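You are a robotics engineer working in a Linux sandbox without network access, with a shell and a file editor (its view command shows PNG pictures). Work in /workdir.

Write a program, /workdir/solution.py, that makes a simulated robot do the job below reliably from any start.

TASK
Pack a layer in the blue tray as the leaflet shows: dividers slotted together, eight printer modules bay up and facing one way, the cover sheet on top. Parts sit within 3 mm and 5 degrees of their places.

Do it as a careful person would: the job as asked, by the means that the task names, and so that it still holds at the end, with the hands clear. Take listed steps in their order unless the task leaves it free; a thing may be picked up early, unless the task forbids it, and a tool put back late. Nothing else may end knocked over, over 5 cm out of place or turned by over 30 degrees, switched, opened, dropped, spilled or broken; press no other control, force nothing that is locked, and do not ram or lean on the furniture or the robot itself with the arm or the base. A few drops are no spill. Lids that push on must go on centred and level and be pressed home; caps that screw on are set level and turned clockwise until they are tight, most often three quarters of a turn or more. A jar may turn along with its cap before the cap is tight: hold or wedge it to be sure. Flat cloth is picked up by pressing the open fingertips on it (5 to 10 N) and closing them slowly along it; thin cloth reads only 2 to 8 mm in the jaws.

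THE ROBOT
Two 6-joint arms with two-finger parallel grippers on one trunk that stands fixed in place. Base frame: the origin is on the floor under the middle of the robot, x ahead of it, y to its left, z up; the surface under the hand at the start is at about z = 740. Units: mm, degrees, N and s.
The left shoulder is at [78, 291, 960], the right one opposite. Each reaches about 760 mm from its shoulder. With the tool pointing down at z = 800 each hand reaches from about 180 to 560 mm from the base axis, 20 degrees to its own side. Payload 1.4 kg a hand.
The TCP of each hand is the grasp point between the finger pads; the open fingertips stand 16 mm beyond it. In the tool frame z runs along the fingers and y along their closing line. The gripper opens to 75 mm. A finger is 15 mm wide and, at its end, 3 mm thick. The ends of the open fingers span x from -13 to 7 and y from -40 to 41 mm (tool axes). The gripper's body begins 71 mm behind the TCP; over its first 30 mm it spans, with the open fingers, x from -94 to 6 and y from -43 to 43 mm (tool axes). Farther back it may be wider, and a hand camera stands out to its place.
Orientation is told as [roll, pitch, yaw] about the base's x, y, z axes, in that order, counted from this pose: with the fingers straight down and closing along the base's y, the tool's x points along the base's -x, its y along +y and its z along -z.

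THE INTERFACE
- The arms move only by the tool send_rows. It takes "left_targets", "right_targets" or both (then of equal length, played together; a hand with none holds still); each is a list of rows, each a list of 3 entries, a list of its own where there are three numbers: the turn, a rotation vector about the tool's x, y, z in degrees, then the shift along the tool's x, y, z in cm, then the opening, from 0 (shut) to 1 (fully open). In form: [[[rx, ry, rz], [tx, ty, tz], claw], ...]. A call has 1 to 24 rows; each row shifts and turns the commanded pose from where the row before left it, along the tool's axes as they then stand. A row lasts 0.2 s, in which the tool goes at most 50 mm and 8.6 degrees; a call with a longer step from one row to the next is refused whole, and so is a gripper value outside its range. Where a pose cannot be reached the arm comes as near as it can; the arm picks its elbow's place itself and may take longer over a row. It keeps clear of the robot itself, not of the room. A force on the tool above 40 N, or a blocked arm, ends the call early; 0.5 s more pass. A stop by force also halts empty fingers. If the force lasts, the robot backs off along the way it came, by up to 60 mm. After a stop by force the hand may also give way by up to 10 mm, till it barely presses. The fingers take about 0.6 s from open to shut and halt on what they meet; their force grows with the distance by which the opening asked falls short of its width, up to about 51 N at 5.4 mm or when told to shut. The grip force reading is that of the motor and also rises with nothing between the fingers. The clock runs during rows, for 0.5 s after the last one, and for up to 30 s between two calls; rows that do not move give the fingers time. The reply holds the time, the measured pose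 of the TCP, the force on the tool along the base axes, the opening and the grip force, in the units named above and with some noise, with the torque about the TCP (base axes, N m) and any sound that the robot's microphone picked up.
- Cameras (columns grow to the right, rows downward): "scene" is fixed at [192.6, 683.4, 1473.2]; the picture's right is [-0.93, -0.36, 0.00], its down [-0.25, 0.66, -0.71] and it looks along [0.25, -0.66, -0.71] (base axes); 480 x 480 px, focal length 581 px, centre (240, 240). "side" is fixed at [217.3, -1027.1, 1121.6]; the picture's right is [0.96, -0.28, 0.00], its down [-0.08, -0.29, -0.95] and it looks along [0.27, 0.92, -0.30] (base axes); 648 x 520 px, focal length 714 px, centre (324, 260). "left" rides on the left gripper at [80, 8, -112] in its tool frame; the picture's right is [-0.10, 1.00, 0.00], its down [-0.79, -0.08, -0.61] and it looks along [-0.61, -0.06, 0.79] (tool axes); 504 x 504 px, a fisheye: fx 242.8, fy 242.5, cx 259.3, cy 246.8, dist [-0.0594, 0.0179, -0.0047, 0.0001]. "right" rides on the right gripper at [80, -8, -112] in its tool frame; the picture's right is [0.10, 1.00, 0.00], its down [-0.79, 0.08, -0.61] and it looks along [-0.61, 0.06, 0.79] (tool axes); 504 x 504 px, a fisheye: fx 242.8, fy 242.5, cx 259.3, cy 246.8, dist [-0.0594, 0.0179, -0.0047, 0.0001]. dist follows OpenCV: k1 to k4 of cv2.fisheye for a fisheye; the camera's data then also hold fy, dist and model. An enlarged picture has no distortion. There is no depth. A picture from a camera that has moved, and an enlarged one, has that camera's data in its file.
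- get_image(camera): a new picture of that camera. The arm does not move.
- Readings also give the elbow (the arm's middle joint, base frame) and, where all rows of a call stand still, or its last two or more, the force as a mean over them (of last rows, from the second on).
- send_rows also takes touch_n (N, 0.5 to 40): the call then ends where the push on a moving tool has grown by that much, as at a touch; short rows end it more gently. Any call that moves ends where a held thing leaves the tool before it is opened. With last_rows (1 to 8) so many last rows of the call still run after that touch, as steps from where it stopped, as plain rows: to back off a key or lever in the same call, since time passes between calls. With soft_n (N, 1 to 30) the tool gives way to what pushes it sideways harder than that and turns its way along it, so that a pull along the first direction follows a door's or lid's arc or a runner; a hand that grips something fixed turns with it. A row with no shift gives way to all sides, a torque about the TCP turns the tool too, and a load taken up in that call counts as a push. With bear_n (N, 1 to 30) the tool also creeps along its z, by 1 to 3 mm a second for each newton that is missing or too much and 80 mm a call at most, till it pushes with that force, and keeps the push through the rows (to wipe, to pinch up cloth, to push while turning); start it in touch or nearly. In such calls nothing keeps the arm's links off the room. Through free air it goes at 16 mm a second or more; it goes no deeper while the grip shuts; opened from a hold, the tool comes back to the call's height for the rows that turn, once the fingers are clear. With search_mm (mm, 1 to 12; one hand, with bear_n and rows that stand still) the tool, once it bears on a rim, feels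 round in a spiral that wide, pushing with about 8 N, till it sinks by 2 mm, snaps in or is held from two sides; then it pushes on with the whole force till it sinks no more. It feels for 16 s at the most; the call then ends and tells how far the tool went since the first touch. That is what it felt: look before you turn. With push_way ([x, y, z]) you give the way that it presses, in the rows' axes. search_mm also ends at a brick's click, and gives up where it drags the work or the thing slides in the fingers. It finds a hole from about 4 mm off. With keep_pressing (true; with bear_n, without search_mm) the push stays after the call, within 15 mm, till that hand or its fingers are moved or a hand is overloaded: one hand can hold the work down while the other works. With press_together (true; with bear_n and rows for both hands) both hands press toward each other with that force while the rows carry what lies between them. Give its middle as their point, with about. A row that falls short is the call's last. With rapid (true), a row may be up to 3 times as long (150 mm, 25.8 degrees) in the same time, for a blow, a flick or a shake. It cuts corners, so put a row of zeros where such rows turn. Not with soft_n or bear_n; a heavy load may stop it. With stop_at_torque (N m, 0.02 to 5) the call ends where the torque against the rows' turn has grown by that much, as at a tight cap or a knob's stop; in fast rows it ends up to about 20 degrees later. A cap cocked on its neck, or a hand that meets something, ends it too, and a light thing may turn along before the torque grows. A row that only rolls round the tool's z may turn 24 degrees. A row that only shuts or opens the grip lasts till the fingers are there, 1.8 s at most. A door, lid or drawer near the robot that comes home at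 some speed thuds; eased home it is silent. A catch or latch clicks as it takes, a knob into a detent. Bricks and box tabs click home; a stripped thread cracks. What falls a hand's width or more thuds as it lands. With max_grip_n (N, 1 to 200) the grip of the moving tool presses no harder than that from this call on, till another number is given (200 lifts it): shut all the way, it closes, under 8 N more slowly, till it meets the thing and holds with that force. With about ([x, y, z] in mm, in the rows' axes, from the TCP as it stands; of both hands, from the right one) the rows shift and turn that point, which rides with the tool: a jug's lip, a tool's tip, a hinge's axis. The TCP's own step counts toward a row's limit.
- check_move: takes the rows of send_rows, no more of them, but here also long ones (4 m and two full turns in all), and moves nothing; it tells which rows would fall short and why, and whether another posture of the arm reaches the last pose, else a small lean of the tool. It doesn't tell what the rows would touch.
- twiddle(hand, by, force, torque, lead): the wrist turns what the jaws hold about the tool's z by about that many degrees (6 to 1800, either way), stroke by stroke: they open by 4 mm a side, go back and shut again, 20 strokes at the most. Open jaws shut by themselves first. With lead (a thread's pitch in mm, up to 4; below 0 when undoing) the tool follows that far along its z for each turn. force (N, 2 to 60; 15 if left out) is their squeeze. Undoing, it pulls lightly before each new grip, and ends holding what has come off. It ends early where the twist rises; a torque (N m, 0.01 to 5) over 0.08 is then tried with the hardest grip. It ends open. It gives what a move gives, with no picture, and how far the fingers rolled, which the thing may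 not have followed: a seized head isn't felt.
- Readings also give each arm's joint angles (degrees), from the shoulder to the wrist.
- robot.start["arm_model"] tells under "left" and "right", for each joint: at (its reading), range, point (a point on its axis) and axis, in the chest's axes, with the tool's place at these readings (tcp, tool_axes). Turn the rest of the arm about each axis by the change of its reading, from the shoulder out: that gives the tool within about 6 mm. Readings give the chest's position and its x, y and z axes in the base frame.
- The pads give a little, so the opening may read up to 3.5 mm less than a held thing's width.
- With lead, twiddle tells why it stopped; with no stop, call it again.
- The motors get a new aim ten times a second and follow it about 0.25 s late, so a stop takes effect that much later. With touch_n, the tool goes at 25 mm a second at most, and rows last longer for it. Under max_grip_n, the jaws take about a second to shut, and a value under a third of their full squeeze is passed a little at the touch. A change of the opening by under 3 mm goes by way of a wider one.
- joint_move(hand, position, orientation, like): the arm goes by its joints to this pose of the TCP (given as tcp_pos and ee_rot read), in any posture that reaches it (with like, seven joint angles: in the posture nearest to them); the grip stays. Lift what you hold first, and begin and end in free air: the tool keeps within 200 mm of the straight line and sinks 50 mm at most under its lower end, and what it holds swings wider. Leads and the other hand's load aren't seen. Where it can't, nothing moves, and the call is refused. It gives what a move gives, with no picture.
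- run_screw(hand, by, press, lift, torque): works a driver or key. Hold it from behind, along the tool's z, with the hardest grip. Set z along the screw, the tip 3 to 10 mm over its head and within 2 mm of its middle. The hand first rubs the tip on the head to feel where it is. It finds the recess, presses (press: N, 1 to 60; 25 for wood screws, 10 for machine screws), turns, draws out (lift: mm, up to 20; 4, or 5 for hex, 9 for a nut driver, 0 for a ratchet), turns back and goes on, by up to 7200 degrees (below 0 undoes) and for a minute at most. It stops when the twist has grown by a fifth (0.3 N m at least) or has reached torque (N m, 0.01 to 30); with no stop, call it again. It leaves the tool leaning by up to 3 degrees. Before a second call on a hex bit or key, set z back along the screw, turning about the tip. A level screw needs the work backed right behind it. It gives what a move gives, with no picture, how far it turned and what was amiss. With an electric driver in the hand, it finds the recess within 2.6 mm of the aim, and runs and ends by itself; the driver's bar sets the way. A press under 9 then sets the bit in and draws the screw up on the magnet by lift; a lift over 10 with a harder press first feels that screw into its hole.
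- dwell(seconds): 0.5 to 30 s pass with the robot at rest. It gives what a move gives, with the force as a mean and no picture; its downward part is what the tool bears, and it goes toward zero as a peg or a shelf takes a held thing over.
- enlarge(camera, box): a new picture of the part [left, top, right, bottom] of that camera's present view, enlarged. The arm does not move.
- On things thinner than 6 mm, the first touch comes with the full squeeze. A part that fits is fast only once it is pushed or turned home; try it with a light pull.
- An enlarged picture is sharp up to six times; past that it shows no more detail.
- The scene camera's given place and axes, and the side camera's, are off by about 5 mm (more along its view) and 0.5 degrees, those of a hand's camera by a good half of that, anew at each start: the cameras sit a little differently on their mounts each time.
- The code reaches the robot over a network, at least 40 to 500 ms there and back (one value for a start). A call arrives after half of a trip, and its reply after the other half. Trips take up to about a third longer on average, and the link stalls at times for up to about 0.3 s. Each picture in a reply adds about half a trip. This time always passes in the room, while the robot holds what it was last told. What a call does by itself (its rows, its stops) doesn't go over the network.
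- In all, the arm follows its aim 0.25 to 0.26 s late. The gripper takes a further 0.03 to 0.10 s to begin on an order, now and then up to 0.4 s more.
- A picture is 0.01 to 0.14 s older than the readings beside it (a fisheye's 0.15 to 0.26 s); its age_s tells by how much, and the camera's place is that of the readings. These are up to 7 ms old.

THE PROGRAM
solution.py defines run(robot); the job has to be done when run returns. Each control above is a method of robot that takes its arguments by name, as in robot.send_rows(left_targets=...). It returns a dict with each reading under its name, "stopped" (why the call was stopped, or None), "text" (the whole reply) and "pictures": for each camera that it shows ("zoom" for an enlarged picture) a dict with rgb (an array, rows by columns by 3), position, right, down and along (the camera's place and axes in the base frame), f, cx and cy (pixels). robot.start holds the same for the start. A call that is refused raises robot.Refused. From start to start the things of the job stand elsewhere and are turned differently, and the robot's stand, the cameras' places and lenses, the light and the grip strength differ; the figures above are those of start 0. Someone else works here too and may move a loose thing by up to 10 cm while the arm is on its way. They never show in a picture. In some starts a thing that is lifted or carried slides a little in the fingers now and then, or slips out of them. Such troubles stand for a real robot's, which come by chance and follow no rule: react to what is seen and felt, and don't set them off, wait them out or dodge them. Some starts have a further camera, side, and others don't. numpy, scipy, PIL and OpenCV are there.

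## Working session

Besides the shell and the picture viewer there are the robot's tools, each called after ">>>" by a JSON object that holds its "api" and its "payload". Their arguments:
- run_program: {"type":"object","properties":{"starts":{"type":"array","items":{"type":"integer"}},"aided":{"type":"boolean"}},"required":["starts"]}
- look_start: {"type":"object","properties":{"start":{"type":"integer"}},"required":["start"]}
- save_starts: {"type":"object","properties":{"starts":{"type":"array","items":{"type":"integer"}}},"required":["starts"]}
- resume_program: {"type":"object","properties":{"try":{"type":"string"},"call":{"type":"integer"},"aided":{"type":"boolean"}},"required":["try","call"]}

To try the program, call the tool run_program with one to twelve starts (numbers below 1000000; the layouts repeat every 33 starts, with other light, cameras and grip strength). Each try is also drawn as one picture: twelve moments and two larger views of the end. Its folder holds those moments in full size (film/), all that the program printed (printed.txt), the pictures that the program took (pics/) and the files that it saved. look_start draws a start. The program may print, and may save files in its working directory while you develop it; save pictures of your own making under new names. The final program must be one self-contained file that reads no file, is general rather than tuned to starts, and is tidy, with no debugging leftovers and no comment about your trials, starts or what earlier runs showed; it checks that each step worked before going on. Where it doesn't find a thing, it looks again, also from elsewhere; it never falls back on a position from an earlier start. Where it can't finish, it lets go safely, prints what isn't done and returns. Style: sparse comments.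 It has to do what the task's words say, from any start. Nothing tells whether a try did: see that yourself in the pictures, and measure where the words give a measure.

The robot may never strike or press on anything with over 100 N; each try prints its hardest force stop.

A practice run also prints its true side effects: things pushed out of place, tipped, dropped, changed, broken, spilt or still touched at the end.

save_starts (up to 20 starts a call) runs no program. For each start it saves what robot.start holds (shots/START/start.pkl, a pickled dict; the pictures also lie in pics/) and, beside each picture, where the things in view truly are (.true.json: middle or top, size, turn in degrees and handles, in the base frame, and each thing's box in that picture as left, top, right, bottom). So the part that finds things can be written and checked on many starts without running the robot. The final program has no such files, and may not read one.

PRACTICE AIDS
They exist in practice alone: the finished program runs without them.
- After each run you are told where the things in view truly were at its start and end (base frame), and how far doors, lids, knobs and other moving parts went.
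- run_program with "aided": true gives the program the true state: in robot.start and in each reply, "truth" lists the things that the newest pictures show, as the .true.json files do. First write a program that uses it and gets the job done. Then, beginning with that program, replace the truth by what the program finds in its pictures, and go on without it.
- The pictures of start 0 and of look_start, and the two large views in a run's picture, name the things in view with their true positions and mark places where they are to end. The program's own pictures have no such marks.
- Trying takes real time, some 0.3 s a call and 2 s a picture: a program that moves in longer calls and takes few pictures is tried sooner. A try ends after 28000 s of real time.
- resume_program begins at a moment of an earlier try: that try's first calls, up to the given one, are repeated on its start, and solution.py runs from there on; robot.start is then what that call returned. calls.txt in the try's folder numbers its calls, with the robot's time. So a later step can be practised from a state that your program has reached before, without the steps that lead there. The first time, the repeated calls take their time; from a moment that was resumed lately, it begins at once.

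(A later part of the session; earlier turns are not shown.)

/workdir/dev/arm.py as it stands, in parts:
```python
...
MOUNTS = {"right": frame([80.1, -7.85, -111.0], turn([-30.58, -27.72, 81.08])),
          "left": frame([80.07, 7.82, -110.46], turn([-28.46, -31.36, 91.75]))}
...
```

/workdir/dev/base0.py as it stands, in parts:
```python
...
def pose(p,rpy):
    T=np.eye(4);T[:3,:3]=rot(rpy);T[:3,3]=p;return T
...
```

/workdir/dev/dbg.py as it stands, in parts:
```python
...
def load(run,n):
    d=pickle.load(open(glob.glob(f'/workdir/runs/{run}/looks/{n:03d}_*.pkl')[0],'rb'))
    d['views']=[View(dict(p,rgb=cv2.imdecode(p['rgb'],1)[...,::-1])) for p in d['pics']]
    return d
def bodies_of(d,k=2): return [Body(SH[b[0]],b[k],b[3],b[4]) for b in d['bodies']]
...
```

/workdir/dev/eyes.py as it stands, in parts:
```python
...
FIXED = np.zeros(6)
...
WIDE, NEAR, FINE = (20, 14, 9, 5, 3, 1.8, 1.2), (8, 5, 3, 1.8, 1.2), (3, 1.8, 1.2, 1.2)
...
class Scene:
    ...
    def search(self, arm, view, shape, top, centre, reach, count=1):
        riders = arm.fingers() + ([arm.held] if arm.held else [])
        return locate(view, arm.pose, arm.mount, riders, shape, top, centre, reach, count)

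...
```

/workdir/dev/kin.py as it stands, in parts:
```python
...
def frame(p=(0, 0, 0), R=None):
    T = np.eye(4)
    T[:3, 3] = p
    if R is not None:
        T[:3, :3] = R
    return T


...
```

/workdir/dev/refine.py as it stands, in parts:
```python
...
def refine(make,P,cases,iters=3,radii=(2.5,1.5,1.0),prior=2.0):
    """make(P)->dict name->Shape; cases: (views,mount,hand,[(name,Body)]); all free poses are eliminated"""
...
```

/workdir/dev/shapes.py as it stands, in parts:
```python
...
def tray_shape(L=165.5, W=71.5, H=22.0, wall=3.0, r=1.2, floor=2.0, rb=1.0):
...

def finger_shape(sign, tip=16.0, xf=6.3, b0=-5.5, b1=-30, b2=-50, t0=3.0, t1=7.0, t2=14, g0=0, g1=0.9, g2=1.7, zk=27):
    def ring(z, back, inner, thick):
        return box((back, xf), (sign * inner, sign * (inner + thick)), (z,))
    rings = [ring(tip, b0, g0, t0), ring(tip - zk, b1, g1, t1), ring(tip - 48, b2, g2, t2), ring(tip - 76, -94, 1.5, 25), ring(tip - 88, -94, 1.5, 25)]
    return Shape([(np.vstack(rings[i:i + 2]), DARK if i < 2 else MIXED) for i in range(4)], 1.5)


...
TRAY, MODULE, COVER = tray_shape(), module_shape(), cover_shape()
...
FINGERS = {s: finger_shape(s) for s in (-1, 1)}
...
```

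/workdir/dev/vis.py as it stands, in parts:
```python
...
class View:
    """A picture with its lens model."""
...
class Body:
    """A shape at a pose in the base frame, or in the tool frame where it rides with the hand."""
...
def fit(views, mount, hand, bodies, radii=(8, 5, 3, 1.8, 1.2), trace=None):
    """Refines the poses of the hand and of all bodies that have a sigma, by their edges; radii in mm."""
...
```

View /workdir/m.png

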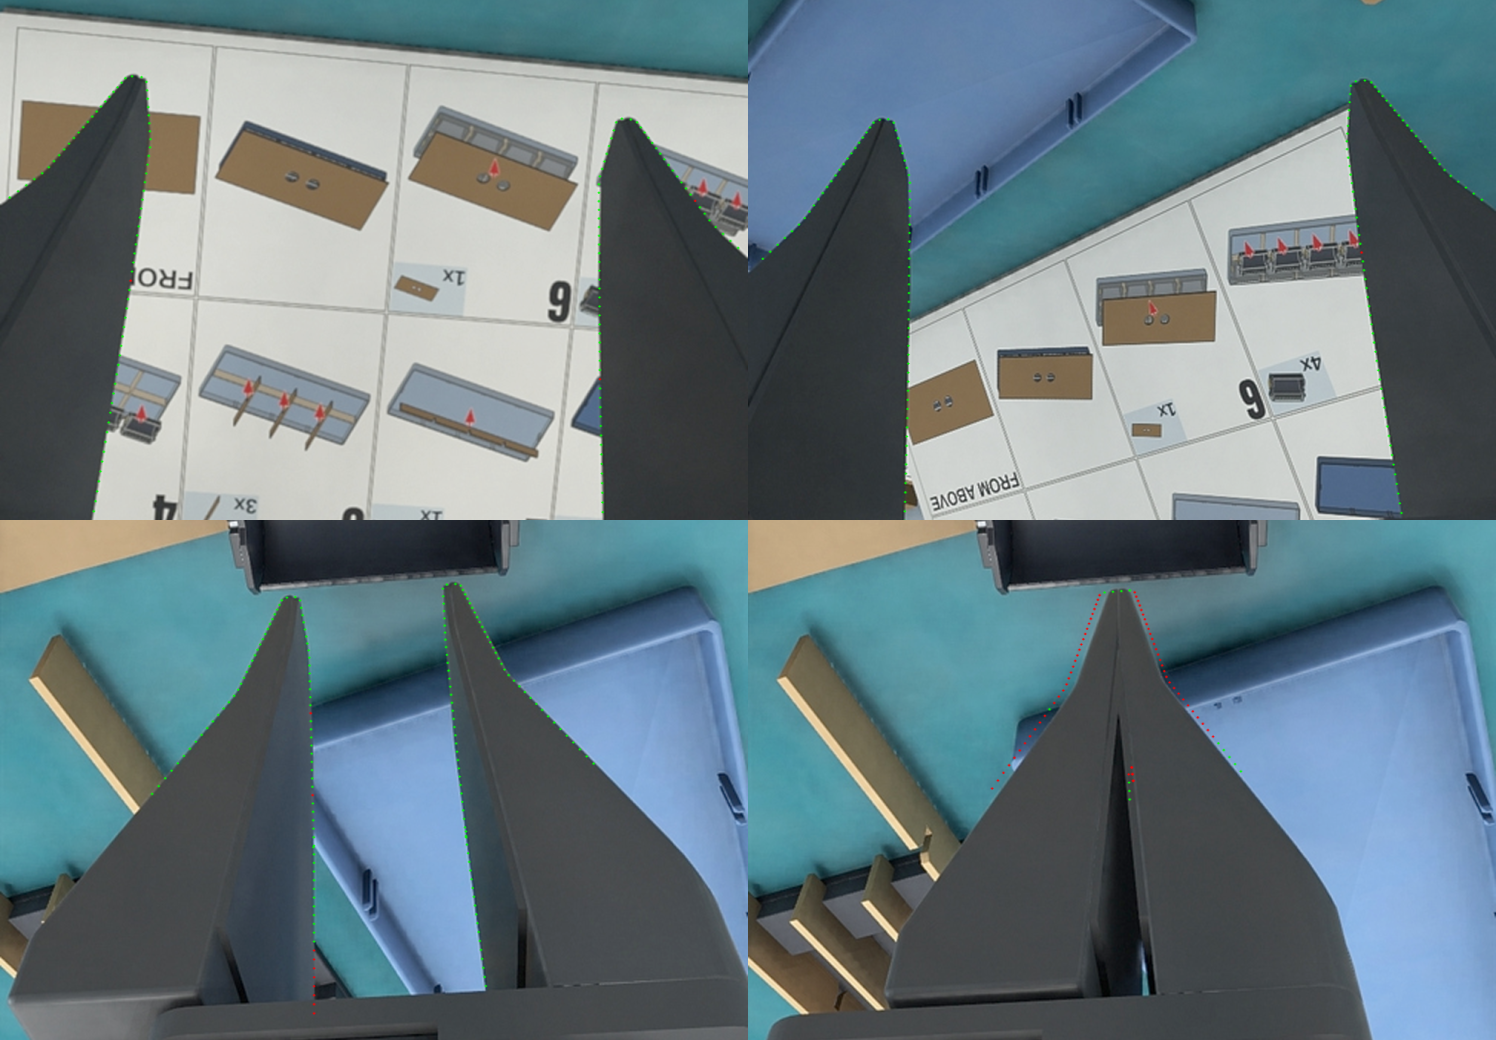

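```bash
cd /workdir; sed -i 's/b0=-5.5, b1=-30, b2=-50, t0=3.0, t1=7.0, t2=14, g0=0, g1=0.9, g2=1.7, zk=27/b0=-6.1, b1=-28.8, b2=-49, t0=2.9, t1=6.8, t2=14.1, g0=0, g1=0.8, g2=2.3, zk=26.5/' dev/shapes.py
cat > dev/t.py <<'EOF'
from refine import *
E={'left':[],'right':[]}
for s in range(33):
    st=pickle.load(open(f'shots/{s}/start.pkl','rb'))
    for side in E:
        v=View(st['pictures'][side]);w=st[side+'_width']
        hand=Body(None,np.eye(4),(3,3,3,.01,.01,.01));B=[Body(FINGERS[k],frame([0,k*w/2,0]),FIXED) for k in(-1,1)]
        fit([v],MOUNTS[side],hand,B,(7,5,3,2,1,1))
        if min(b.score for b in B)>.8: E[side].append(hand.pose[:3,3])
for k,e in E.items(): print(k,len(e),np.mean(e,0),np.std(e,0))
cases=[]
for run in('010_start0','010_start5'):
    for f in sorted(glob.glob(f'runs/{run}/looks/*_tray.pkl')):
        d=load(run,int(f.split('/')[-1][:3]));B=bodies_of(d,1);H=Body(None,d['hand0'],FIXED)
        fit(d['views'],d['mount'],H,B,WIDE)
        if B[0].score>.95: cases.append((d['views'],d['mount'],H,[(x[0],b) for x,b in zip(d['bodies'],B)]))
print(len(cases))
refine(lambda P:dict(TRAY=tray_shape(**P)),dict(W=71.5,H=22,r=1.2,rb=1.0),cases,3,(2.5,1.5))
EOF
python dev/t.py
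```

```text
left 24 [0.97 0.26 0.24] [2.32 1.89 2.96]
right 32 [ 1.08 -0.17  0.1 ] [2.28 1.71 2.82]
21
med|e| 0.168 W=71.30(0.09) H=21.54(0.86) r=0.20(0.81) rb=2.00(1.19)
med|e| 0.169 W=71.28(0.08) H=22.01(0.82) r=-0.61(0.45) rb=3.00(1.16)
med|e| 0.172 W=71.08(0.08) H=21.95(0.27) r=-0.92(0.17) rb=2.78(0.14)
```

```bash
cd /workdir; sed -i 's/xf=6.3, b0=-6.1, b1=-28.8, b2=-49,/xf=5.3, b0=-7.1, b1=-29.8, b2=-50,/' dev/shapes.py
cat > dev/fstat.py <<'EOF'
import re,sys,numpy as np
np.set_printoptions(precision=2,suppress=True,linewidth=170)
for run in sys.argv[1:]:
  for side in('right','left'):
    R=[]
    for l in open(f'runs/{run}/log.txt'):
        m=re.search(side+r' n=(\d+) err \[(.*)\] way \[(.*)\] bias \[(.*)\]',l)
        if m: R.append([int(m[1])]+[float(x) for k in(2,3,4) for x in m[k].split()])
    R=np.array(R)
    if len(R)<5: continue
    R=R[np.abs(R[:,1:7]).max(1)<1.5]
    for name,sel in(('short',R[:,0]<=3),('mid',(R[:,0]>3)&(R[:,0]<9)),('long',R[:,0]>=9)):
        if sel.sum()<4: continue
        E,W=R[sel,1:7],R[sel,7:13];n=np.abs(W).sum(0)+1e-9
        print(run,side,name,sel.sum(),'lead',(E*W).sum(0)/n,'mean',(E*np.abs(W)).sum(0)/n,'rms',np.sqrt((E**2*np.abs(W)).sum(0)/n),'idle',np.sqrt((E**2*(W==0)).sum(0)/((W==0).sum(0)+1e-9)))
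EOF
python dev/fstat.py 010_start0 010_start5
```

```text
010_start0 right mid 5 lead [-0.07  0.2   0.07 -0.09 -0.14 -0.09] mean [ 0.01 -0.07 -0.07  0.02 -0.08 -0.02] rms [0.22 0.34 0.23 0.21 0.22 0.22] idle [0.   0.   0.   0.   0.   0.25]
010_start0 right long 4 lead [0.01 0.45 0.16 0.03 0.05 0.03] mean [-0.01  0.04  0.04 -0.08 -0.    0.02] rms [0.11 0.51 0.23 0.14 0.28 0.12] idle [0.   0.   0.   0.02 0.   0.  ]
010_start0 left mid 21 lead [ 0.03 -0.13 -0.06 -0.09 -0.09  0.14] mean [-0.    0.1  -0.08  0.05  0.01 -0.06] rms [0.06 0.33 0.35 0.25 0.14 0.19] idle [0.06 0.   0.   0.   0.08 0.06]
010_start0 left long 6 lead [ 0.06  0.07 -0.05  0.   -0.12  0.15] mean [ 0.06 -0.1   0.13 -0.1   0.04 -0.04] rms [0.11 0.25 0.34 0.23 0.15 0.25] idle [0.   0.   0.43 0.   0.   0.11]
010_start5 right mid 5 lead [-0.07 -0.12 -0.32 -0.11 -0.09  0.08] mean [ 0.03 -0.05  0.14 -0.01  0.02 -0.06] rms [0.14 0.2  0.49 0.27 0.2  0.22] idle [0. 0. 0. 0. 0. 0.]
010_start5 right long 4 lead [-0.01  0.14  0.03 -0.07 -0.09 -0.02] mean [-0.02  0.06  0.03 -0.2  -0.01  0.02] rms [0.05 0.25 0.48 0.25 0.11 0.05] idle [0. 0. 0. 0. 0. 0.]
010_start5 left short 12 lead [-0.06 -0.09 -0.01 -0.18  0.01  0.11] mean [-0.01 -0.06 -0.04  0.14  0.    0.02] rms [0.11 0.19 0.28 0.25 0.12 0.17] idle [0.12 0.   0.   0.   0.02 0.  ]
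010_start5 left mid 56 lead [ 0.04 -0.12  0.01 -0.18  0.01  0.19] mean [ 0.07 -0.02  0.03  0.01 -0.   -0.05] rms [0.16 0.21 0.25 0.3  0.15 0.22] idle [0.07 0.   0.   0.27 0.09 0.06]
010_start5 left long 8 lead [ 0.01 -0.05  0.01 -0.12  0.07 -0.01] mean [-0.03  0.08 -0.01  0.    0.03  0.02] rms [0.09 0.17 0.22 0.2  0.11 0.04] idle [0.   0.   0.   0.   0.16 0.09]
```

```bash
cd /workdir; ls; ls dev; wc -l dev/*.py; cat build.py; cat dev/kin.py
```

```text
build.py
dev
layouts.png
m.png
m2.png
m3.png
mont.py
pics
runs
shots
solution.py
start0
truth.txt
truthtab.py
arm.py
ba_mod.py
base0.py
base1.py
dbg.py
eyes.py
find.py
fstat.py
k0.py
kin.py
kinerr.pkl
kinerr.py
kinfit.py
layouts.py
log.py
modposes.pkl
refine.py
shapes.py
t.py
vis.py
x1.py
  192 dev/arm.py
   62 dev/ba_mod.py
   32 dev/base0.py
   39 dev/base1.py
   36 dev/dbg.py
  121 dev/eyes.py
   72 dev/find.py
   15 dev/fstat.py
   19 dev/k0.py
  130 dev/kin.py
   23 dev/kinerr.py
   34 dev/kinfit.py
    8 dev/layouts.py
   24 dev/log.py
   41 dev/refine.py
   77 dev/shapes.py
   18 dev/t.py
  275 dev/vis.py
   49 dev/x1.py
 1267 total
import sys,re
final='final' in sys.argv
parts=[a for a in sys.argv[1:] if a!='final'] or ['kin','vis','shapes','arm','find','plan','job']
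out=[] if final else [open('dev/log.py').read()]
for p in parts:
    L=[]
    for l in open(f'dev/{p}.py').read().split('\n'):
        if l.endswith('# dev') and (final or re.match(r'from \w+ import \*',l)): continue
        L.append(l)
    out.append('\n'.join(L).strip('\n')+'\n')
open('solution.py','w').write('\n\n'.join(out))
import math
import numpy as np
import cv2
from scipy.spatial import ConvexHull
from scipy.spatial.transform import Rotation

DOWN = np.diag([-1.0, 1.0, -1.0])


def rx(a):
    c, s = math.cos(math.radians(a)), math.sin(math.radians(a))
    return np.array([[1, 0, 0], [0, c, -s], [0, s, c]])


def ry(a):
    c, s = math.cos(math.radians(a)), math.sin(math.radians(a))
    return np.array([[c, 0, s], [0, 1, 0], [-s, 0, c]])


def rz(a):
    c, s = math.cos(math.radians(a)), math.sin(math.radians(a))
    return np.array([[c, -s, 0], [s, c, 0], [0, 0, 1]])


def frame(p=(0, 0, 0), R=None):
    T = np.eye(4)
    T[:3, 3] = p
    if R is not None:
        T[:3, :3] = R
    return T


def inv(T):
    return frame(-T[:3, :3].T @ T[:3, 3], T[:3, :3].T)


def apply(T, pts):
    return np.asarray(pts, float) @ T[:3, :3].T + T[:3, 3]


def rotvec(R):
    return np.degrees(Rotation.from_matrix(R).as_rotvec())


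def turn(v):
    return cv2.Rodrigues(np.radians(np.asarray(v, float)))[0]


def wrap(a):
    return (a + 180.0) % 360.0 - 180.0


def yaw_of(T):
    return math.degrees(math.atan2(T[1, 0], T[0, 0]))


def rpy_frame(p, rpy):
    return frame(p, rz(rpy[2]) @ ry(rpy[1]) @ rx(rpy[0]) @ DOWN)


UPPER, FORE, FORE_ANGLE, WRIST = 264.0, math.hypot(245, 60), math.degrees(math.atan2(60, 245)), 74.0
TCP_FROM_WRIST = np.array([44.0, 0.0, 166.3])
Q_LOW = np.array([-148.0, -88, 14, -88, -88, -118])
Q_HIGH = np.array([148.0, 118, 175, 88, 88, 118])


def root(side):
    return np.array([60.0, 300.0 if side == "left" else -300.0, 960.0])


def chain(side, q):
    """Shoulder, elbow, wrist joint, wrist centre and tool frame for joint angles q."""
    R1 = rz(q[0])
    shoulder = root(side) + R1 @ [20.0, 0, 0]
    elbow = shoulder + R1 @ ry(q[1]) @ [0, 0, UPPER]
    joint4 = elbow + R1 @ ry(q[1] + q[2] - 90) @ [245.0, 0, 60.0]
    R4 = R1 @ ry(q[1] + q[2] + q[3] - 180)
    wrist = joint4 + R4 @ [0, 0, -WRIST]
    R = R4 @ rx(q[4]) @ rz(q[5]) @ DOWN
    return shoulder, elbow, joint4, wrist, frame(wrist + R @ TCP_FROM_WRIST, R)


def fk(side, q):
    return chain(side, q)[4]


def ik(side, T):
    """Joint angles for a tool frame, or None beyond the arm's length; limits are not applied."""
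    w = T[:3, 3] - T[:3, :3] @ TCP_FROM_WRIST - root(side)
    q1 = math.degrees(math.atan2(w[1], w[0]))
    M = rz(-q1) @ T[:3, :3] @ DOWN
    pitch = math.atan2(M[0, 2], M[2, 2])
    q5 = -math.degrees(math.asin(max(-1.0, min(1.0, M[1, 2]))))
    q6 = math.degrees(math.atan2(M[1, 0], M[1, 1]))
    r = math.hypot(w[0], w[1]) - 20.0 + WRIST * math.sin(pitch)
    h = w[2] + WRIST * math.cos(pitch)
    c = (r * r + h * h - UPPER ** 2 - FORE ** 2) / (2 * UPPER * FORE)
    if abs(c) > 1:
        return None
    bend = math.acos(c)
    q2 = math.degrees(math.atan2(r, h) - math.atan2(FORE * math.sin(bend), UPPER + FORE * c))
    q3 = math.degrees(bend) + FORE_ANGLE
    return np.array([q1, q2, q3, wrap(math.degrees(pitch) + 180 - q2 - q3), q5, q6])


def margin(q):
    return -1.0 if q is None else float(min((q - Q_LOW).min(), (Q_HIGH - q).min()))


def jacobian(side, q):
    """Tool shift (mm) and turn (degrees), base axes, per degree of each joint."""
    shoulder, elbow, joint4, wrist, T = chain(side, q)
    R1 = rz(q[0])
    R4 = R1 @ ry(q[1] + q[2] + q[3] - 180)
    axes = np.array([[0, 0, 1.0], R1[:, 1], R1[:, 1], R1[:, 1], R4[:, 0], -T[:3, 2]])
    points = np.array([root(side), shoulder, elbow, joint4, wrist, wrist])
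    return np.vstack([np.radians(np.cross(axes, T[:3, 3] - points)).T, axes.T])


def read_joints(side, reply):
    """Joint angles, refined with the finer TCP reading."""
    a = reply[side + "_joint angles"]
    s = -1.0 if side == "left" else 1.0
    q = np.array([s * a[0], a[1], a[3], a[4], -s * (a[5] - 90), -s * a[6]])
    T = fk(side, q)
    M = rpy_frame(reply[side + "_tcp_pos"], reply[side + "_ee_rot"])
    w = np.array([0.4] * 3 + [1.0] * 3)
    A = np.vstack([jacobian(side, q) * w[:, None], np.eye(6)])
    b = np.r_[np.r_[M[:3, 3] - T[:3, 3], rotvec(M[:3, :3] @ T[:3, :3].T)] * w, np.zeros(6)]
    return q + np.linalg.lstsq(A, b, rcond=None)[0]
```

```bash
cd /workdir; cat dev/vis.py; cat dev/shapes.py
```

```text
from kin import *  # dev
from log import *  # dev

NONE, BLUE, DARK, TAN, WHITE, MIXED = range(6)
MAT = np.array([61.0, 120.0, 133.0])


class View:
    """A picture with its lens model."""

    def __init__(self, pic, mat=None):
        self.pic = pic  # dev
        self.rgb = np.asarray(pic["rgb"], np.float32)
        self.f = np.array([pic["f"], pic.get("fy", pic["f"])], float)
        self.c = np.array([pic["cx"], pic["cy"]], float) - 0.5
        self.k = np.asarray(pic["dist"], float) if "dist" in pic else None
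        self.given = frame(pic["position"], np.c_[pic["right"], pic["down"], pic["along"]])
        self.size = np.array(self.rgb.shape[1::-1])
        self.soft = cv2.GaussianBlur(self.rgb, (0, 0), 0.7)
        pixels = self.soft[::4, ::4].reshape(-1, 3)
        r, g, b = pixels.T
        on_mat = (g > 1.6 * r) & (g > 50) & (b < 1.3 * g)
        self.mat = np.median(pixels[on_mat], 0) if mat is None and on_mat.sum() > 150 else mat
        if self.mat is None:
            self.mat = MAT

    def _bend(self, t):
        return t * (1 + t ** 2 * (self.k[0] + t ** 2 * (self.k[1] + t ** 2 * (self.k[2] + t ** 2 * self.k[3]))))

    def project(self, X):
        if self.k is None:
            return self.c + self.f * X[..., :2] / np.maximum(X[..., 2:], 1e-3)
        r = np.maximum(np.hypot(X[..., 0], X[..., 1]), 1e-9)
        t = np.minimum(np.arctan2(r, X[..., 2]), 1.6)
        return self.c + self.f * X[..., :2] * (self._bend(t) / r)[..., None]

    def rays(self, uv):
        p = (np.asarray(uv, float) - self.c) / self.f
        r = np.maximum(np.hypot(p[..., 0], p[..., 1]), 1e-9)
        t = np.arctan(r)
        if self.k is not None:
            t = r.copy()
            for _ in range(6):
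                t = np.minimum(t + r - self._bend(t), 1.6)
        return np.concatenate([p * (np.sin(t) / r)[..., None], np.cos(t)[..., None]], -1)

    def inside(self, uv, pad=2.0):
        ok = np.all((uv > pad) & (uv < self.size - 1 - pad), -1)
        if self.k is not None:
            ok &= np.hypot(uv[..., 0] - self.c[0], uv[..., 1] - self.c[1]) < 250 - pad
        return ok

    def sample(self, uv, image=None):
        image = self.soft if image is None else image
        m = uv.astype(np.float32)
        return cv2.remap(image, m[..., 0], m[..., 1], cv2.INTER_LINEAR, borderMode=cv2.BORDER_REPLICATE)


class Shape:
    """A union of convex parts, with points along their edges."""

    def __init__(self, parts, spacing):
        hulls, points = [], []
        for vertices, material in parts:
            hull = ConvexHull(vertices)
            hulls.append(np.unique(hull.equations.round(5) + 0.0, axis=0))
            for i, (tri, near) in enumerate(zip(hull.simplices, hull.neighbors)):
                for k in range(3):
                    n1, n2 = hull.equations[i, :3], hull.equations[near[k], :3]
                    a, b = hull.points[np.delete(tri, k)]
                    length = np.linalg.norm(b - a)
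                    if near[k] < i or n1 @ n2 > 0.99999 or length < 0.45 * spacing:
                        continue
                    count = max(1, round(length / spacing))
                    for s in (np.arange(count) + 0.5) / count:
                        points.append(np.r_[a + s * (b - a), (b - a) / length, n1, n2, material])
        self.planes = np.tile([0, 0, 0, -1.0], (len(hulls), max(map(len, hulls)), 1))
        for i, h in enumerate(hulls):
            self.planes[i, :len(h)] = h
        self.materials = np.array([m for _, m in parts])
        self.parts = [v for v, _ in parts]
        self.vertices = np.vstack(self.parts)
        self.middles = np.array([(v.min(0) + v.max(0)) / 2 for v, _ in parts])
        self.radii = np.array([np.linalg.norm(v - m, axis=1).max() for (v, _), m in zip(parts, self.middles)])
        e = np.array(points)
        e = e[self.distance(e[:, :3]) > -0.05]
        self.point, self.tangent, self.n1, self.n2, self.material = e[:, :3], e[:, 3:6], e[:, 6:9], e[:, 9:12], e[:, 12]

    def distance(self, X):
        """A lower bound of the distance to the shape; negative inside."""
        return (np.einsum("pfk,nk->npf", self.planes[..., :3], X) + self.planes[..., 3]).max(2).min(1)

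    def cast(self, origin, dirs):
        """Range and material of the first hit along each unit ray."""
        depth, material = np.full(len(dirs), np.inf), np.zeros(len(dirs), int)
        to = self.middles - origin
        ray, part = np.nonzero((to ** 2).sum(1) - (dirs @ to.T) ** 2 < self.radii ** 2)
        if len(ray):
            slope = np.einsum("nfk,nk->nf", self.planes[part, :, :3], dirs[ray]) + 1e-12
            t = -(self.planes[..., :3] @ origin + self.planes[..., 3])[part] / slope
            enter = np.where(slope < 0, t, 0).max(1)
            hit = np.nonzero(enter < np.where(slope > 0, t, np.inf).min(1))[0]
            hit = hit[np.argsort(-enter[hit])]
            depth[ray[hit]], material[ray[hit]] = enter[hit], self.materials[part[hit]]
        return depth, material


class Body:
    """A shape at a pose in the base frame, or in the tool frame where it rides with the hand."""

    def __init__(self, shape, pose, sigma=None, rides=False):
        self.shape, self.pose, self.rides = shape, pose.copy(), rides
        self.sigma = None if sigma is None else np.array(sigma, float)
        self.seen = self.matched = 0
        self.cov = np.eye(6) * 1e6

    @property
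    def spread(self):
        return np.sqrt(np.diag(self.cov))

    @property
    def score(self):
        return self.matched / max(self.seen, 15)


def cast_all(placed, dirs):
    depth, material = np.full(len(dirs), np.inf), np.zeros(len(dirs), int)
    for shape, T in placed:
        d, m = shape.cast(-T[:3, :3].T @ T[:3, 3], dirs @ T[:3, :3])
        nearer = d < depth
        depth[nearer], material[nearer] = d[nearer], m[nearer]
    return depth, material


def outline(view, shape, T, placed, limit=450):
    """Edge points of a shape, at T from the camera, that show between two materials."""
    eye = -T[:3, :3].T @ T[:3, 3]
    look = shape.point - eye
    f1, f2 = (look * shape.n1).sum(1) < 0, (look * shape.n2).sum(1) < 0
    X = apply(T, shape.point)
    uv = view.project(X)
    i = np.nonzero(((f1 ^ f2) | (f1 & (shape.material == WHITE))) & view.inside(uv, 5) & (X[:, 2] > 5))[0]
    X, uv = X[i], uv[i]
    along = view.project(X + 0.1 * shape.tangent[i] @ T[:3, :3].T) - uv
    speed = np.linalg.norm(along, axis=1) + 1e-9
    normal = along[:, ::-1] * [1, -1] / speed[:, None]
    reach = np.linalg.norm(X, axis=1)
    steps = np.array([-2.2, -0.5, 0.0, 0.5, 2.2])
    depth, material = cast_all(placed, view.rays(uv[:, None] + steps[:, None] * normal[:, None]).reshape(-1, 3))
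    depth, material = depth.reshape(-1, 5), material.reshape(-1, 5)
    a, b = material[:, 1], material[:, 3]
    ok = (a != b) & (a == material[:, 0]) & (b == material[:, 4]) & (np.maximum(a, b) != MIXED)
    ok &= (depth[:, 2] > reach - 1.0) & (speed > 0.02 * view.f[0] / reach)
    ok &= (a == shape.material[i]) | (b == shape.material[i])
    keep = np.nonzero(ok)[0]
    if len(keep) > limit:
        keep = keep[np.linspace(0, len(keep) - 1, limit).astype(int)]
    normal = normal * np.where(b > a, 1, -1)[:, None]
    return shape.point[i[keep]], uv[keep], normal[keep], np.maximum(a, b)[keep], reach[keep]


def ramp(x, low, high):
    return np.clip((x - low) / (high - low), 0, 1)


def match_edges(view, uv, normal, kind, radius):
    """Offset along each normal of the best edge into the leading material, whether there is one, and its weight."""
    step = 0.5 if radius.max() < 8 else 1.0
    inward = round(2 / step)
    half = int(min(radius.max(), 60) / step) + 1
    offsets = np.arange(-half - 1, half + inward + 1) * step
    at = uv[:, None] + offsets[None, :, None] * normal[:, None]
    side = (normal[:, ::-1] * [1, -1])[:, None]
    rgb = sum(view.sample(at + s * side) for s in (-1.5, 0, 1.5)) * (MAT / view.mat / 3) + 1
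    r, g, b, low, high = rgb[..., 0], rgb[..., 1], rgb[..., 2], rgb.min(2), rgb.max(2)
    which = [kind[:, None] == k for k in (WHITE, TAN, DARK)]
    level = np.select(which, [low, r - b, 0.9 * low - 1.6 * high], 2.5 * (b - 1.11 * g))
    belongs = np.select(which, [ramp(low / high, 0.6, 0.75), ramp(r / b, 0.85, 1.1), ramp(low - high, -60, -35)],
                        ramp(b / g, 1.15, 1.22))
    rise = np.gradient(level, step, axis=1) * view.inside(at, 1)
    size = 2 * half + 1
    left, mid, right = rise[:, :size], rise[:, 1:size + 1], rise[:, 2:size + 2]
    offsets = offsets[1:size + 1]
    far = np.abs(offsets) / radius[:, None]
    merit = np.minimum(mid, 30) * belongs[:, 1 + inward:]
    merit = np.where((mid >= left) & (mid > right) & (merit > 3) & (far <= 1), merit * (1 - 0.6 * far), 0)
    n, j = np.arange(len(uv)), merit.argmax(1)
    curve = np.minimum(left[n, j] - 2 * mid[n, j] + right[n, j], -1e-6)
    shift = offsets[j] + step * np.clip(0.5 * (left[n, j] - right[n, j]) / curve, -1, 1)
    return shift, merit[n, j] > 0, np.clip(mid[n, j] / 12, 0, 1)


def twist(v):
    return frame(v[:3], turn(v[3:]))


def untwist(T):
    return np.r_[T[:3, 3], rotvec(T[:3, :3])]


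def pixel_jacobian(view, T, points, normal, carrier=None):
    """Change along the normal per twist of the body, or per twist of the camera's carrier."""
    X = apply(T, points)
    uv = view.project(X)
    grad = np.stack([((view.project(X + 0.01 * e) - uv) * normal).sum(1) * 100 for e in np.eye(3)], 1)
    if carrier is None:
        g = grad @ T[:3, :3]
        return uv, np.c_[g, np.radians(np.cross(points, g))]
    g = -grad @ carrier[:3, :3].T
    return uv, np.c_[g, np.radians(np.cross(apply(carrier, X), g))]


def fit(views, mount, hand, bodies, radii=(8, 5, 3, 1.8, 1.2), trace=None):
    """Refines the poses of the hand and of all bodies that have a sigma, by their edges; radii in mm."""
    free = [b for b in [hand] + bodies if b.sigma is not None and b.sigma.any()]
    slot = {id(b): slice(6 * i, 6 * i + 6) for i, b in enumerate(free)}
    start = [b.pose.copy() for b in free]
    prior = np.concatenate([1 / np.maximum(b.sigma, 1e-4) ** 2 for b in free] + [[]])
    H = np.diag(prior)

    def from_camera(b):
        return inv(mount if b.rides else hand.pose @ mount) @ b.pose

    for radius in radii:
        placed = [(b.shape, from_camera(b)) for b in bodies]
        found = []
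        for b, (_, T) in zip(bodies, placed):
            b.seen = b.matched = 0
            for view in views if b.sigma is not None else []:
                points, uv, normal, kind, reach = outline(view, b.shape, T, placed)
                if len(points):
                    span = np.maximum(radius * view.f[0] / reach, 2.0)
                    shift, ok, weight = match_edges(view, uv, normal, kind, span)
                    b.seen += len(points)
                    found.append((b, view, points[ok], (uv + shift[:, None] * normal)[ok], normal[ok], weight[ok],
                                  span[ok], reach[ok]))
        for step in range(3):
            H = np.diag(prior)
            g = -prior * np.concatenate([untwist(inv(s) @ b.pose) for s, b in zip(start, free)] + [[]])
            for b, view, points, goal, normal, weight, span, reach in found:
                J = np.zeros((len(points), len(prior)))
                uv, own = pixel_jacobian(view, from_camera(b), points, normal)
                if id(b) in slot:
                    J[:, slot[id(b)]] = own
                if id(hand) in slot and not b.rides:
                    J[:, slot[id(hand)]] = pixel_jacobian(view, from_camera(b), points, normal, mount)[1]
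                e = ((goal - uv) * normal).sum(1)
                noise = np.maximum(0.45, span / (3 + 2 * step))
                w = weight / (noise ** 2 + e ** 2) / 6
                H += (J.T * w) @ J
                g += J.T @ (w * e)
                if step == 2:
                    b.matched += int((np.abs(e) < np.maximum(1.0, 0.55 * view.f[0] / reach)).sum())
                    if trace is not None and radius == radii[-1]:  # dev
                        trace.append((b, view, points, uv, goal, normal, e, reach))  # dev
            if free:
                delta = np.linalg.solve(H, g)
                for b in free:
                    b.pose = b.pose @ twist(delta[slot[id(b)]])
    if free:
        cov = np.linalg.inv(H)
        for b in free:
            b.cov = cov[slot[id(b)], slot[id(b)]]


def box(x, y, z):
    return np.array([(a, b, c) for a in x for b in y for c in z], float)


def prism(axis, span, polygon):
    return np.array([np.insert(np.array(p, float), axis, s) for p in polygon for s in span])


def circle(a, b, r, n=10):
    return [(a + r * math.cos(t), b + r * math.sin(t)) for t in np.arange(n) * 2 * math.pi / n]
from vis import *  # dev

TABLE = 740.0


def tray_shape(L=165.5, W=71.5, H=22.0, wall=3.0, r=1.2, floor=2.0, rb=1.0):
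    c = 0.293 * r
    def section(o):
        s, o = np.sign(o), abs(o)
        return [(s * a, z) for a, z in [(o - rb, 0), (o - .293 * rb, .293 * rb), (o, rb), (o, H - r), (o - c, H - c), (o - r, H), (o - wall + r, H),
                                        (o - wall + c, H - c), (o - wall, H - r), (o - wall, 0)]]
    parts = [(box((-L + 1, L - 1), (-W + 1, W - 1), (0.5, floor)), BLUE)]
    for s in (-1, 1):
        parts.append((prism(0, (-L + 1, L - 1), section(s * W)), BLUE))
        parts.append((prism(1, (-W + 1, W - 1), section(s * L)), BLUE))
    return Shape(parts, 4.0)


def finger_shape(sign, tip=16.0, xf=5.3, b0=-7.1, b1=-29.8, b2=-50, t0=2.9, t1=6.8, t2=14.1, g0=0, g1=0.8, g2=2.3, zk=26.5):
    def ring(z, back, inner, thick):
        return box((back, xf), (sign * inner, sign * (inner + thick)), (z,))
    rings = [ring(tip, b0, g0, t0), ring(tip - zk, b1, g1, t1), ring(tip - 48, b2, g2, t2), ring(tip - 76, -94, 1.5, 25), ring(tip - 88, -94, 1.5, 25)]
    return Shape([(np.vstack(rings[i:i + 2]), DARK if i < 2 else MIXED) for i in range(4)], 1.5)


def module_shape():
    """x runs from the gears to the lever, y toward the print head, z out of the bay."""
    plate = ([(7.8, -16), (-15.2, -16), (-24.1, -11.3), (-29.8, -0.8), (-30, 9.5), (-28.2, 11.4), (10.1, 11.4), (10.1, -8.1)],
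             [(5.2, -8.1), (10.1, -8.1), (24.9, -5.3), (24.7, 11.3), (21.6, 14.4), (7.8, 14.4), (5.2, 11.4)],
             [(-30, 9.5), (-25.3, 14.4), (-13.2, 14.4), (-10.8, 11.4), (-10.8, 9.5)])
    parts = [(prism(0, (30 * s, 32 * s), p), DARK) for p in plate for s in (-1, 1)]
    bay = [(-28.7, 11.5), (-28.9, 0), (-27, -5.5), (-23.5, -10.3), (-19.3, -13.2), (-14.5, -15), (7, -15.2), (9, -7), (9, 10.5)]
    parts += [(prism(0, (-31, 31), bay), DARK), (box((-31, 31), (8, 22.6), (-7.6, 11.2)), DARK), (box((-28, 28), (15, 19), (11, 12.3)), DARK),
              (box((-27.2, 27.2), (19, 23.6), (12.3, 13.7)), WHITE), (box((-27.2, 27.2), (22.6, 23.6), (8.6, 13.7)), WHITE),
              (box((-7.5, 3), (22, 25.5), (-3, 6)), MIXED), (box((-19.8, -13.7), (22, 28.5), (0, 6)), MIXED),
              (box((13, 23), (22, 25), (-1, 5)), MIXED),
              (box((31, 35), (11.7, 20.2), (9, 14)), MIXED),
              (prism(0, (-36.3, -31), circle(11.2, 9, 3.3, 6)), MIXED), (prism(0, (-36.3, -31), circle(18.2, 1.4, 4.5, 6)), MIXED),
              (box((-35, -31), (-13.4, -5.8), (-3.2, 7)), MIXED), (box((31, 35), (-17, 7), (-8.8, 4.6)), MIXED),
              (box((-35, -31), (-3.2, 3.8), (-2, 8.8)), DARK)]
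    for s in (-1, 1):
        parts += [(box((31 * s, 34.8 * s), (-22.1, -12.8), (1.8, 9.5)), DARK),
                  (box((31 * s, 34.8 * s), (12.8, 22.4), (-4, 6)), DARK),
                  (box((28.1 * s, 30.1 * s), (9.7, 23.4), (10, 14)), MIXED)]
    return Shape(parts, 2.5)


def divider_shape(length, slots, up, gap=1.9, flare=1.6):
    """x along the strip, z up from its middle; the slots open upward or downward."""
    half = length / 2
    parts = [(box((-half, half), (-1.5, 1.5), (0, -11 * up)), TAN)]
    for a, b in zip([None] + slots, slots + [None]):
        left = [(-half, 0), (-half, 11)] if a is None else [(a + gap, 0), (a + gap, 8), (a + gap + flare, 11)]
        right = [(half, 0), (half, 11)] if b is None else [(b - gap, 0), (b - gap, 8), (b - gap - flare, 11)]
        parts.append((prism(1, (-1.5, 1.5), [(x, z * up) for x, z in left + right]), TAN))
    return Shape(parts, 2.0)


def cover_shape(hole=14.0, apart=24.0):
    """x along the sheet, the origin in its middle."""
    parts = [(box((-170, 170), (hole * s, 76 * s), (-1.5, 1.5)), TAN) for s in (-1, 1)]
    parts += [(box(((apart + hole) * s, 170 * s), (-hole, hole), (-1.5, 1.5)), TAN) for s in (-1, 1)]
    parts.append((box((hole - apart, apart - hole), (-hole, hole), (-1.5, 1.5)), TAN))
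    for x in (-apart, apart):
        rim = circle(x, 0, hole, 12)
        for a, b in zip(rim, rim[1:] + rim[:1]):
            corner = (x + math.copysign(hole, a[0] + b[0] - 2 * x), math.copysign(hole, a[1] + b[1]))
            parts.append((prism(2, (-1.5, 1.5), [a, b, corner]), TAN))
    return Shape(parts, 4.0)


TRAY, MODULE, COVER = tray_shape(), module_shape(), cover_shape()
LONG, SHORT = divider_shape(324, [-82, 0, 82], 1), divider_shape(136, [0], -1)
RACK = Shape([(box((-56, 56), (-60, 60), (0, 5)), DARK)] + [(box((32 * s, 56 * s), (-60, 60), (0, 13)), DARK) for s in (-1, 1)], 8.0)
FINGERS = {s: finger_shape(s) for s in (-1, 1)}
PALM = Shape([(box((-96, 8), (-50, 50), (-170, -66)), MIXED)], 50.0)
NAMES = {id(v): k for k, v in dict(TRAY=TRAY, MODULE=MODULE, COVER=COVER, LONG=LONG, SHORT=SHORT, RACK=RACK, FM=FINGERS[-1], FP=FINGERS[1], PALM=PALM).items()}  # dev
```

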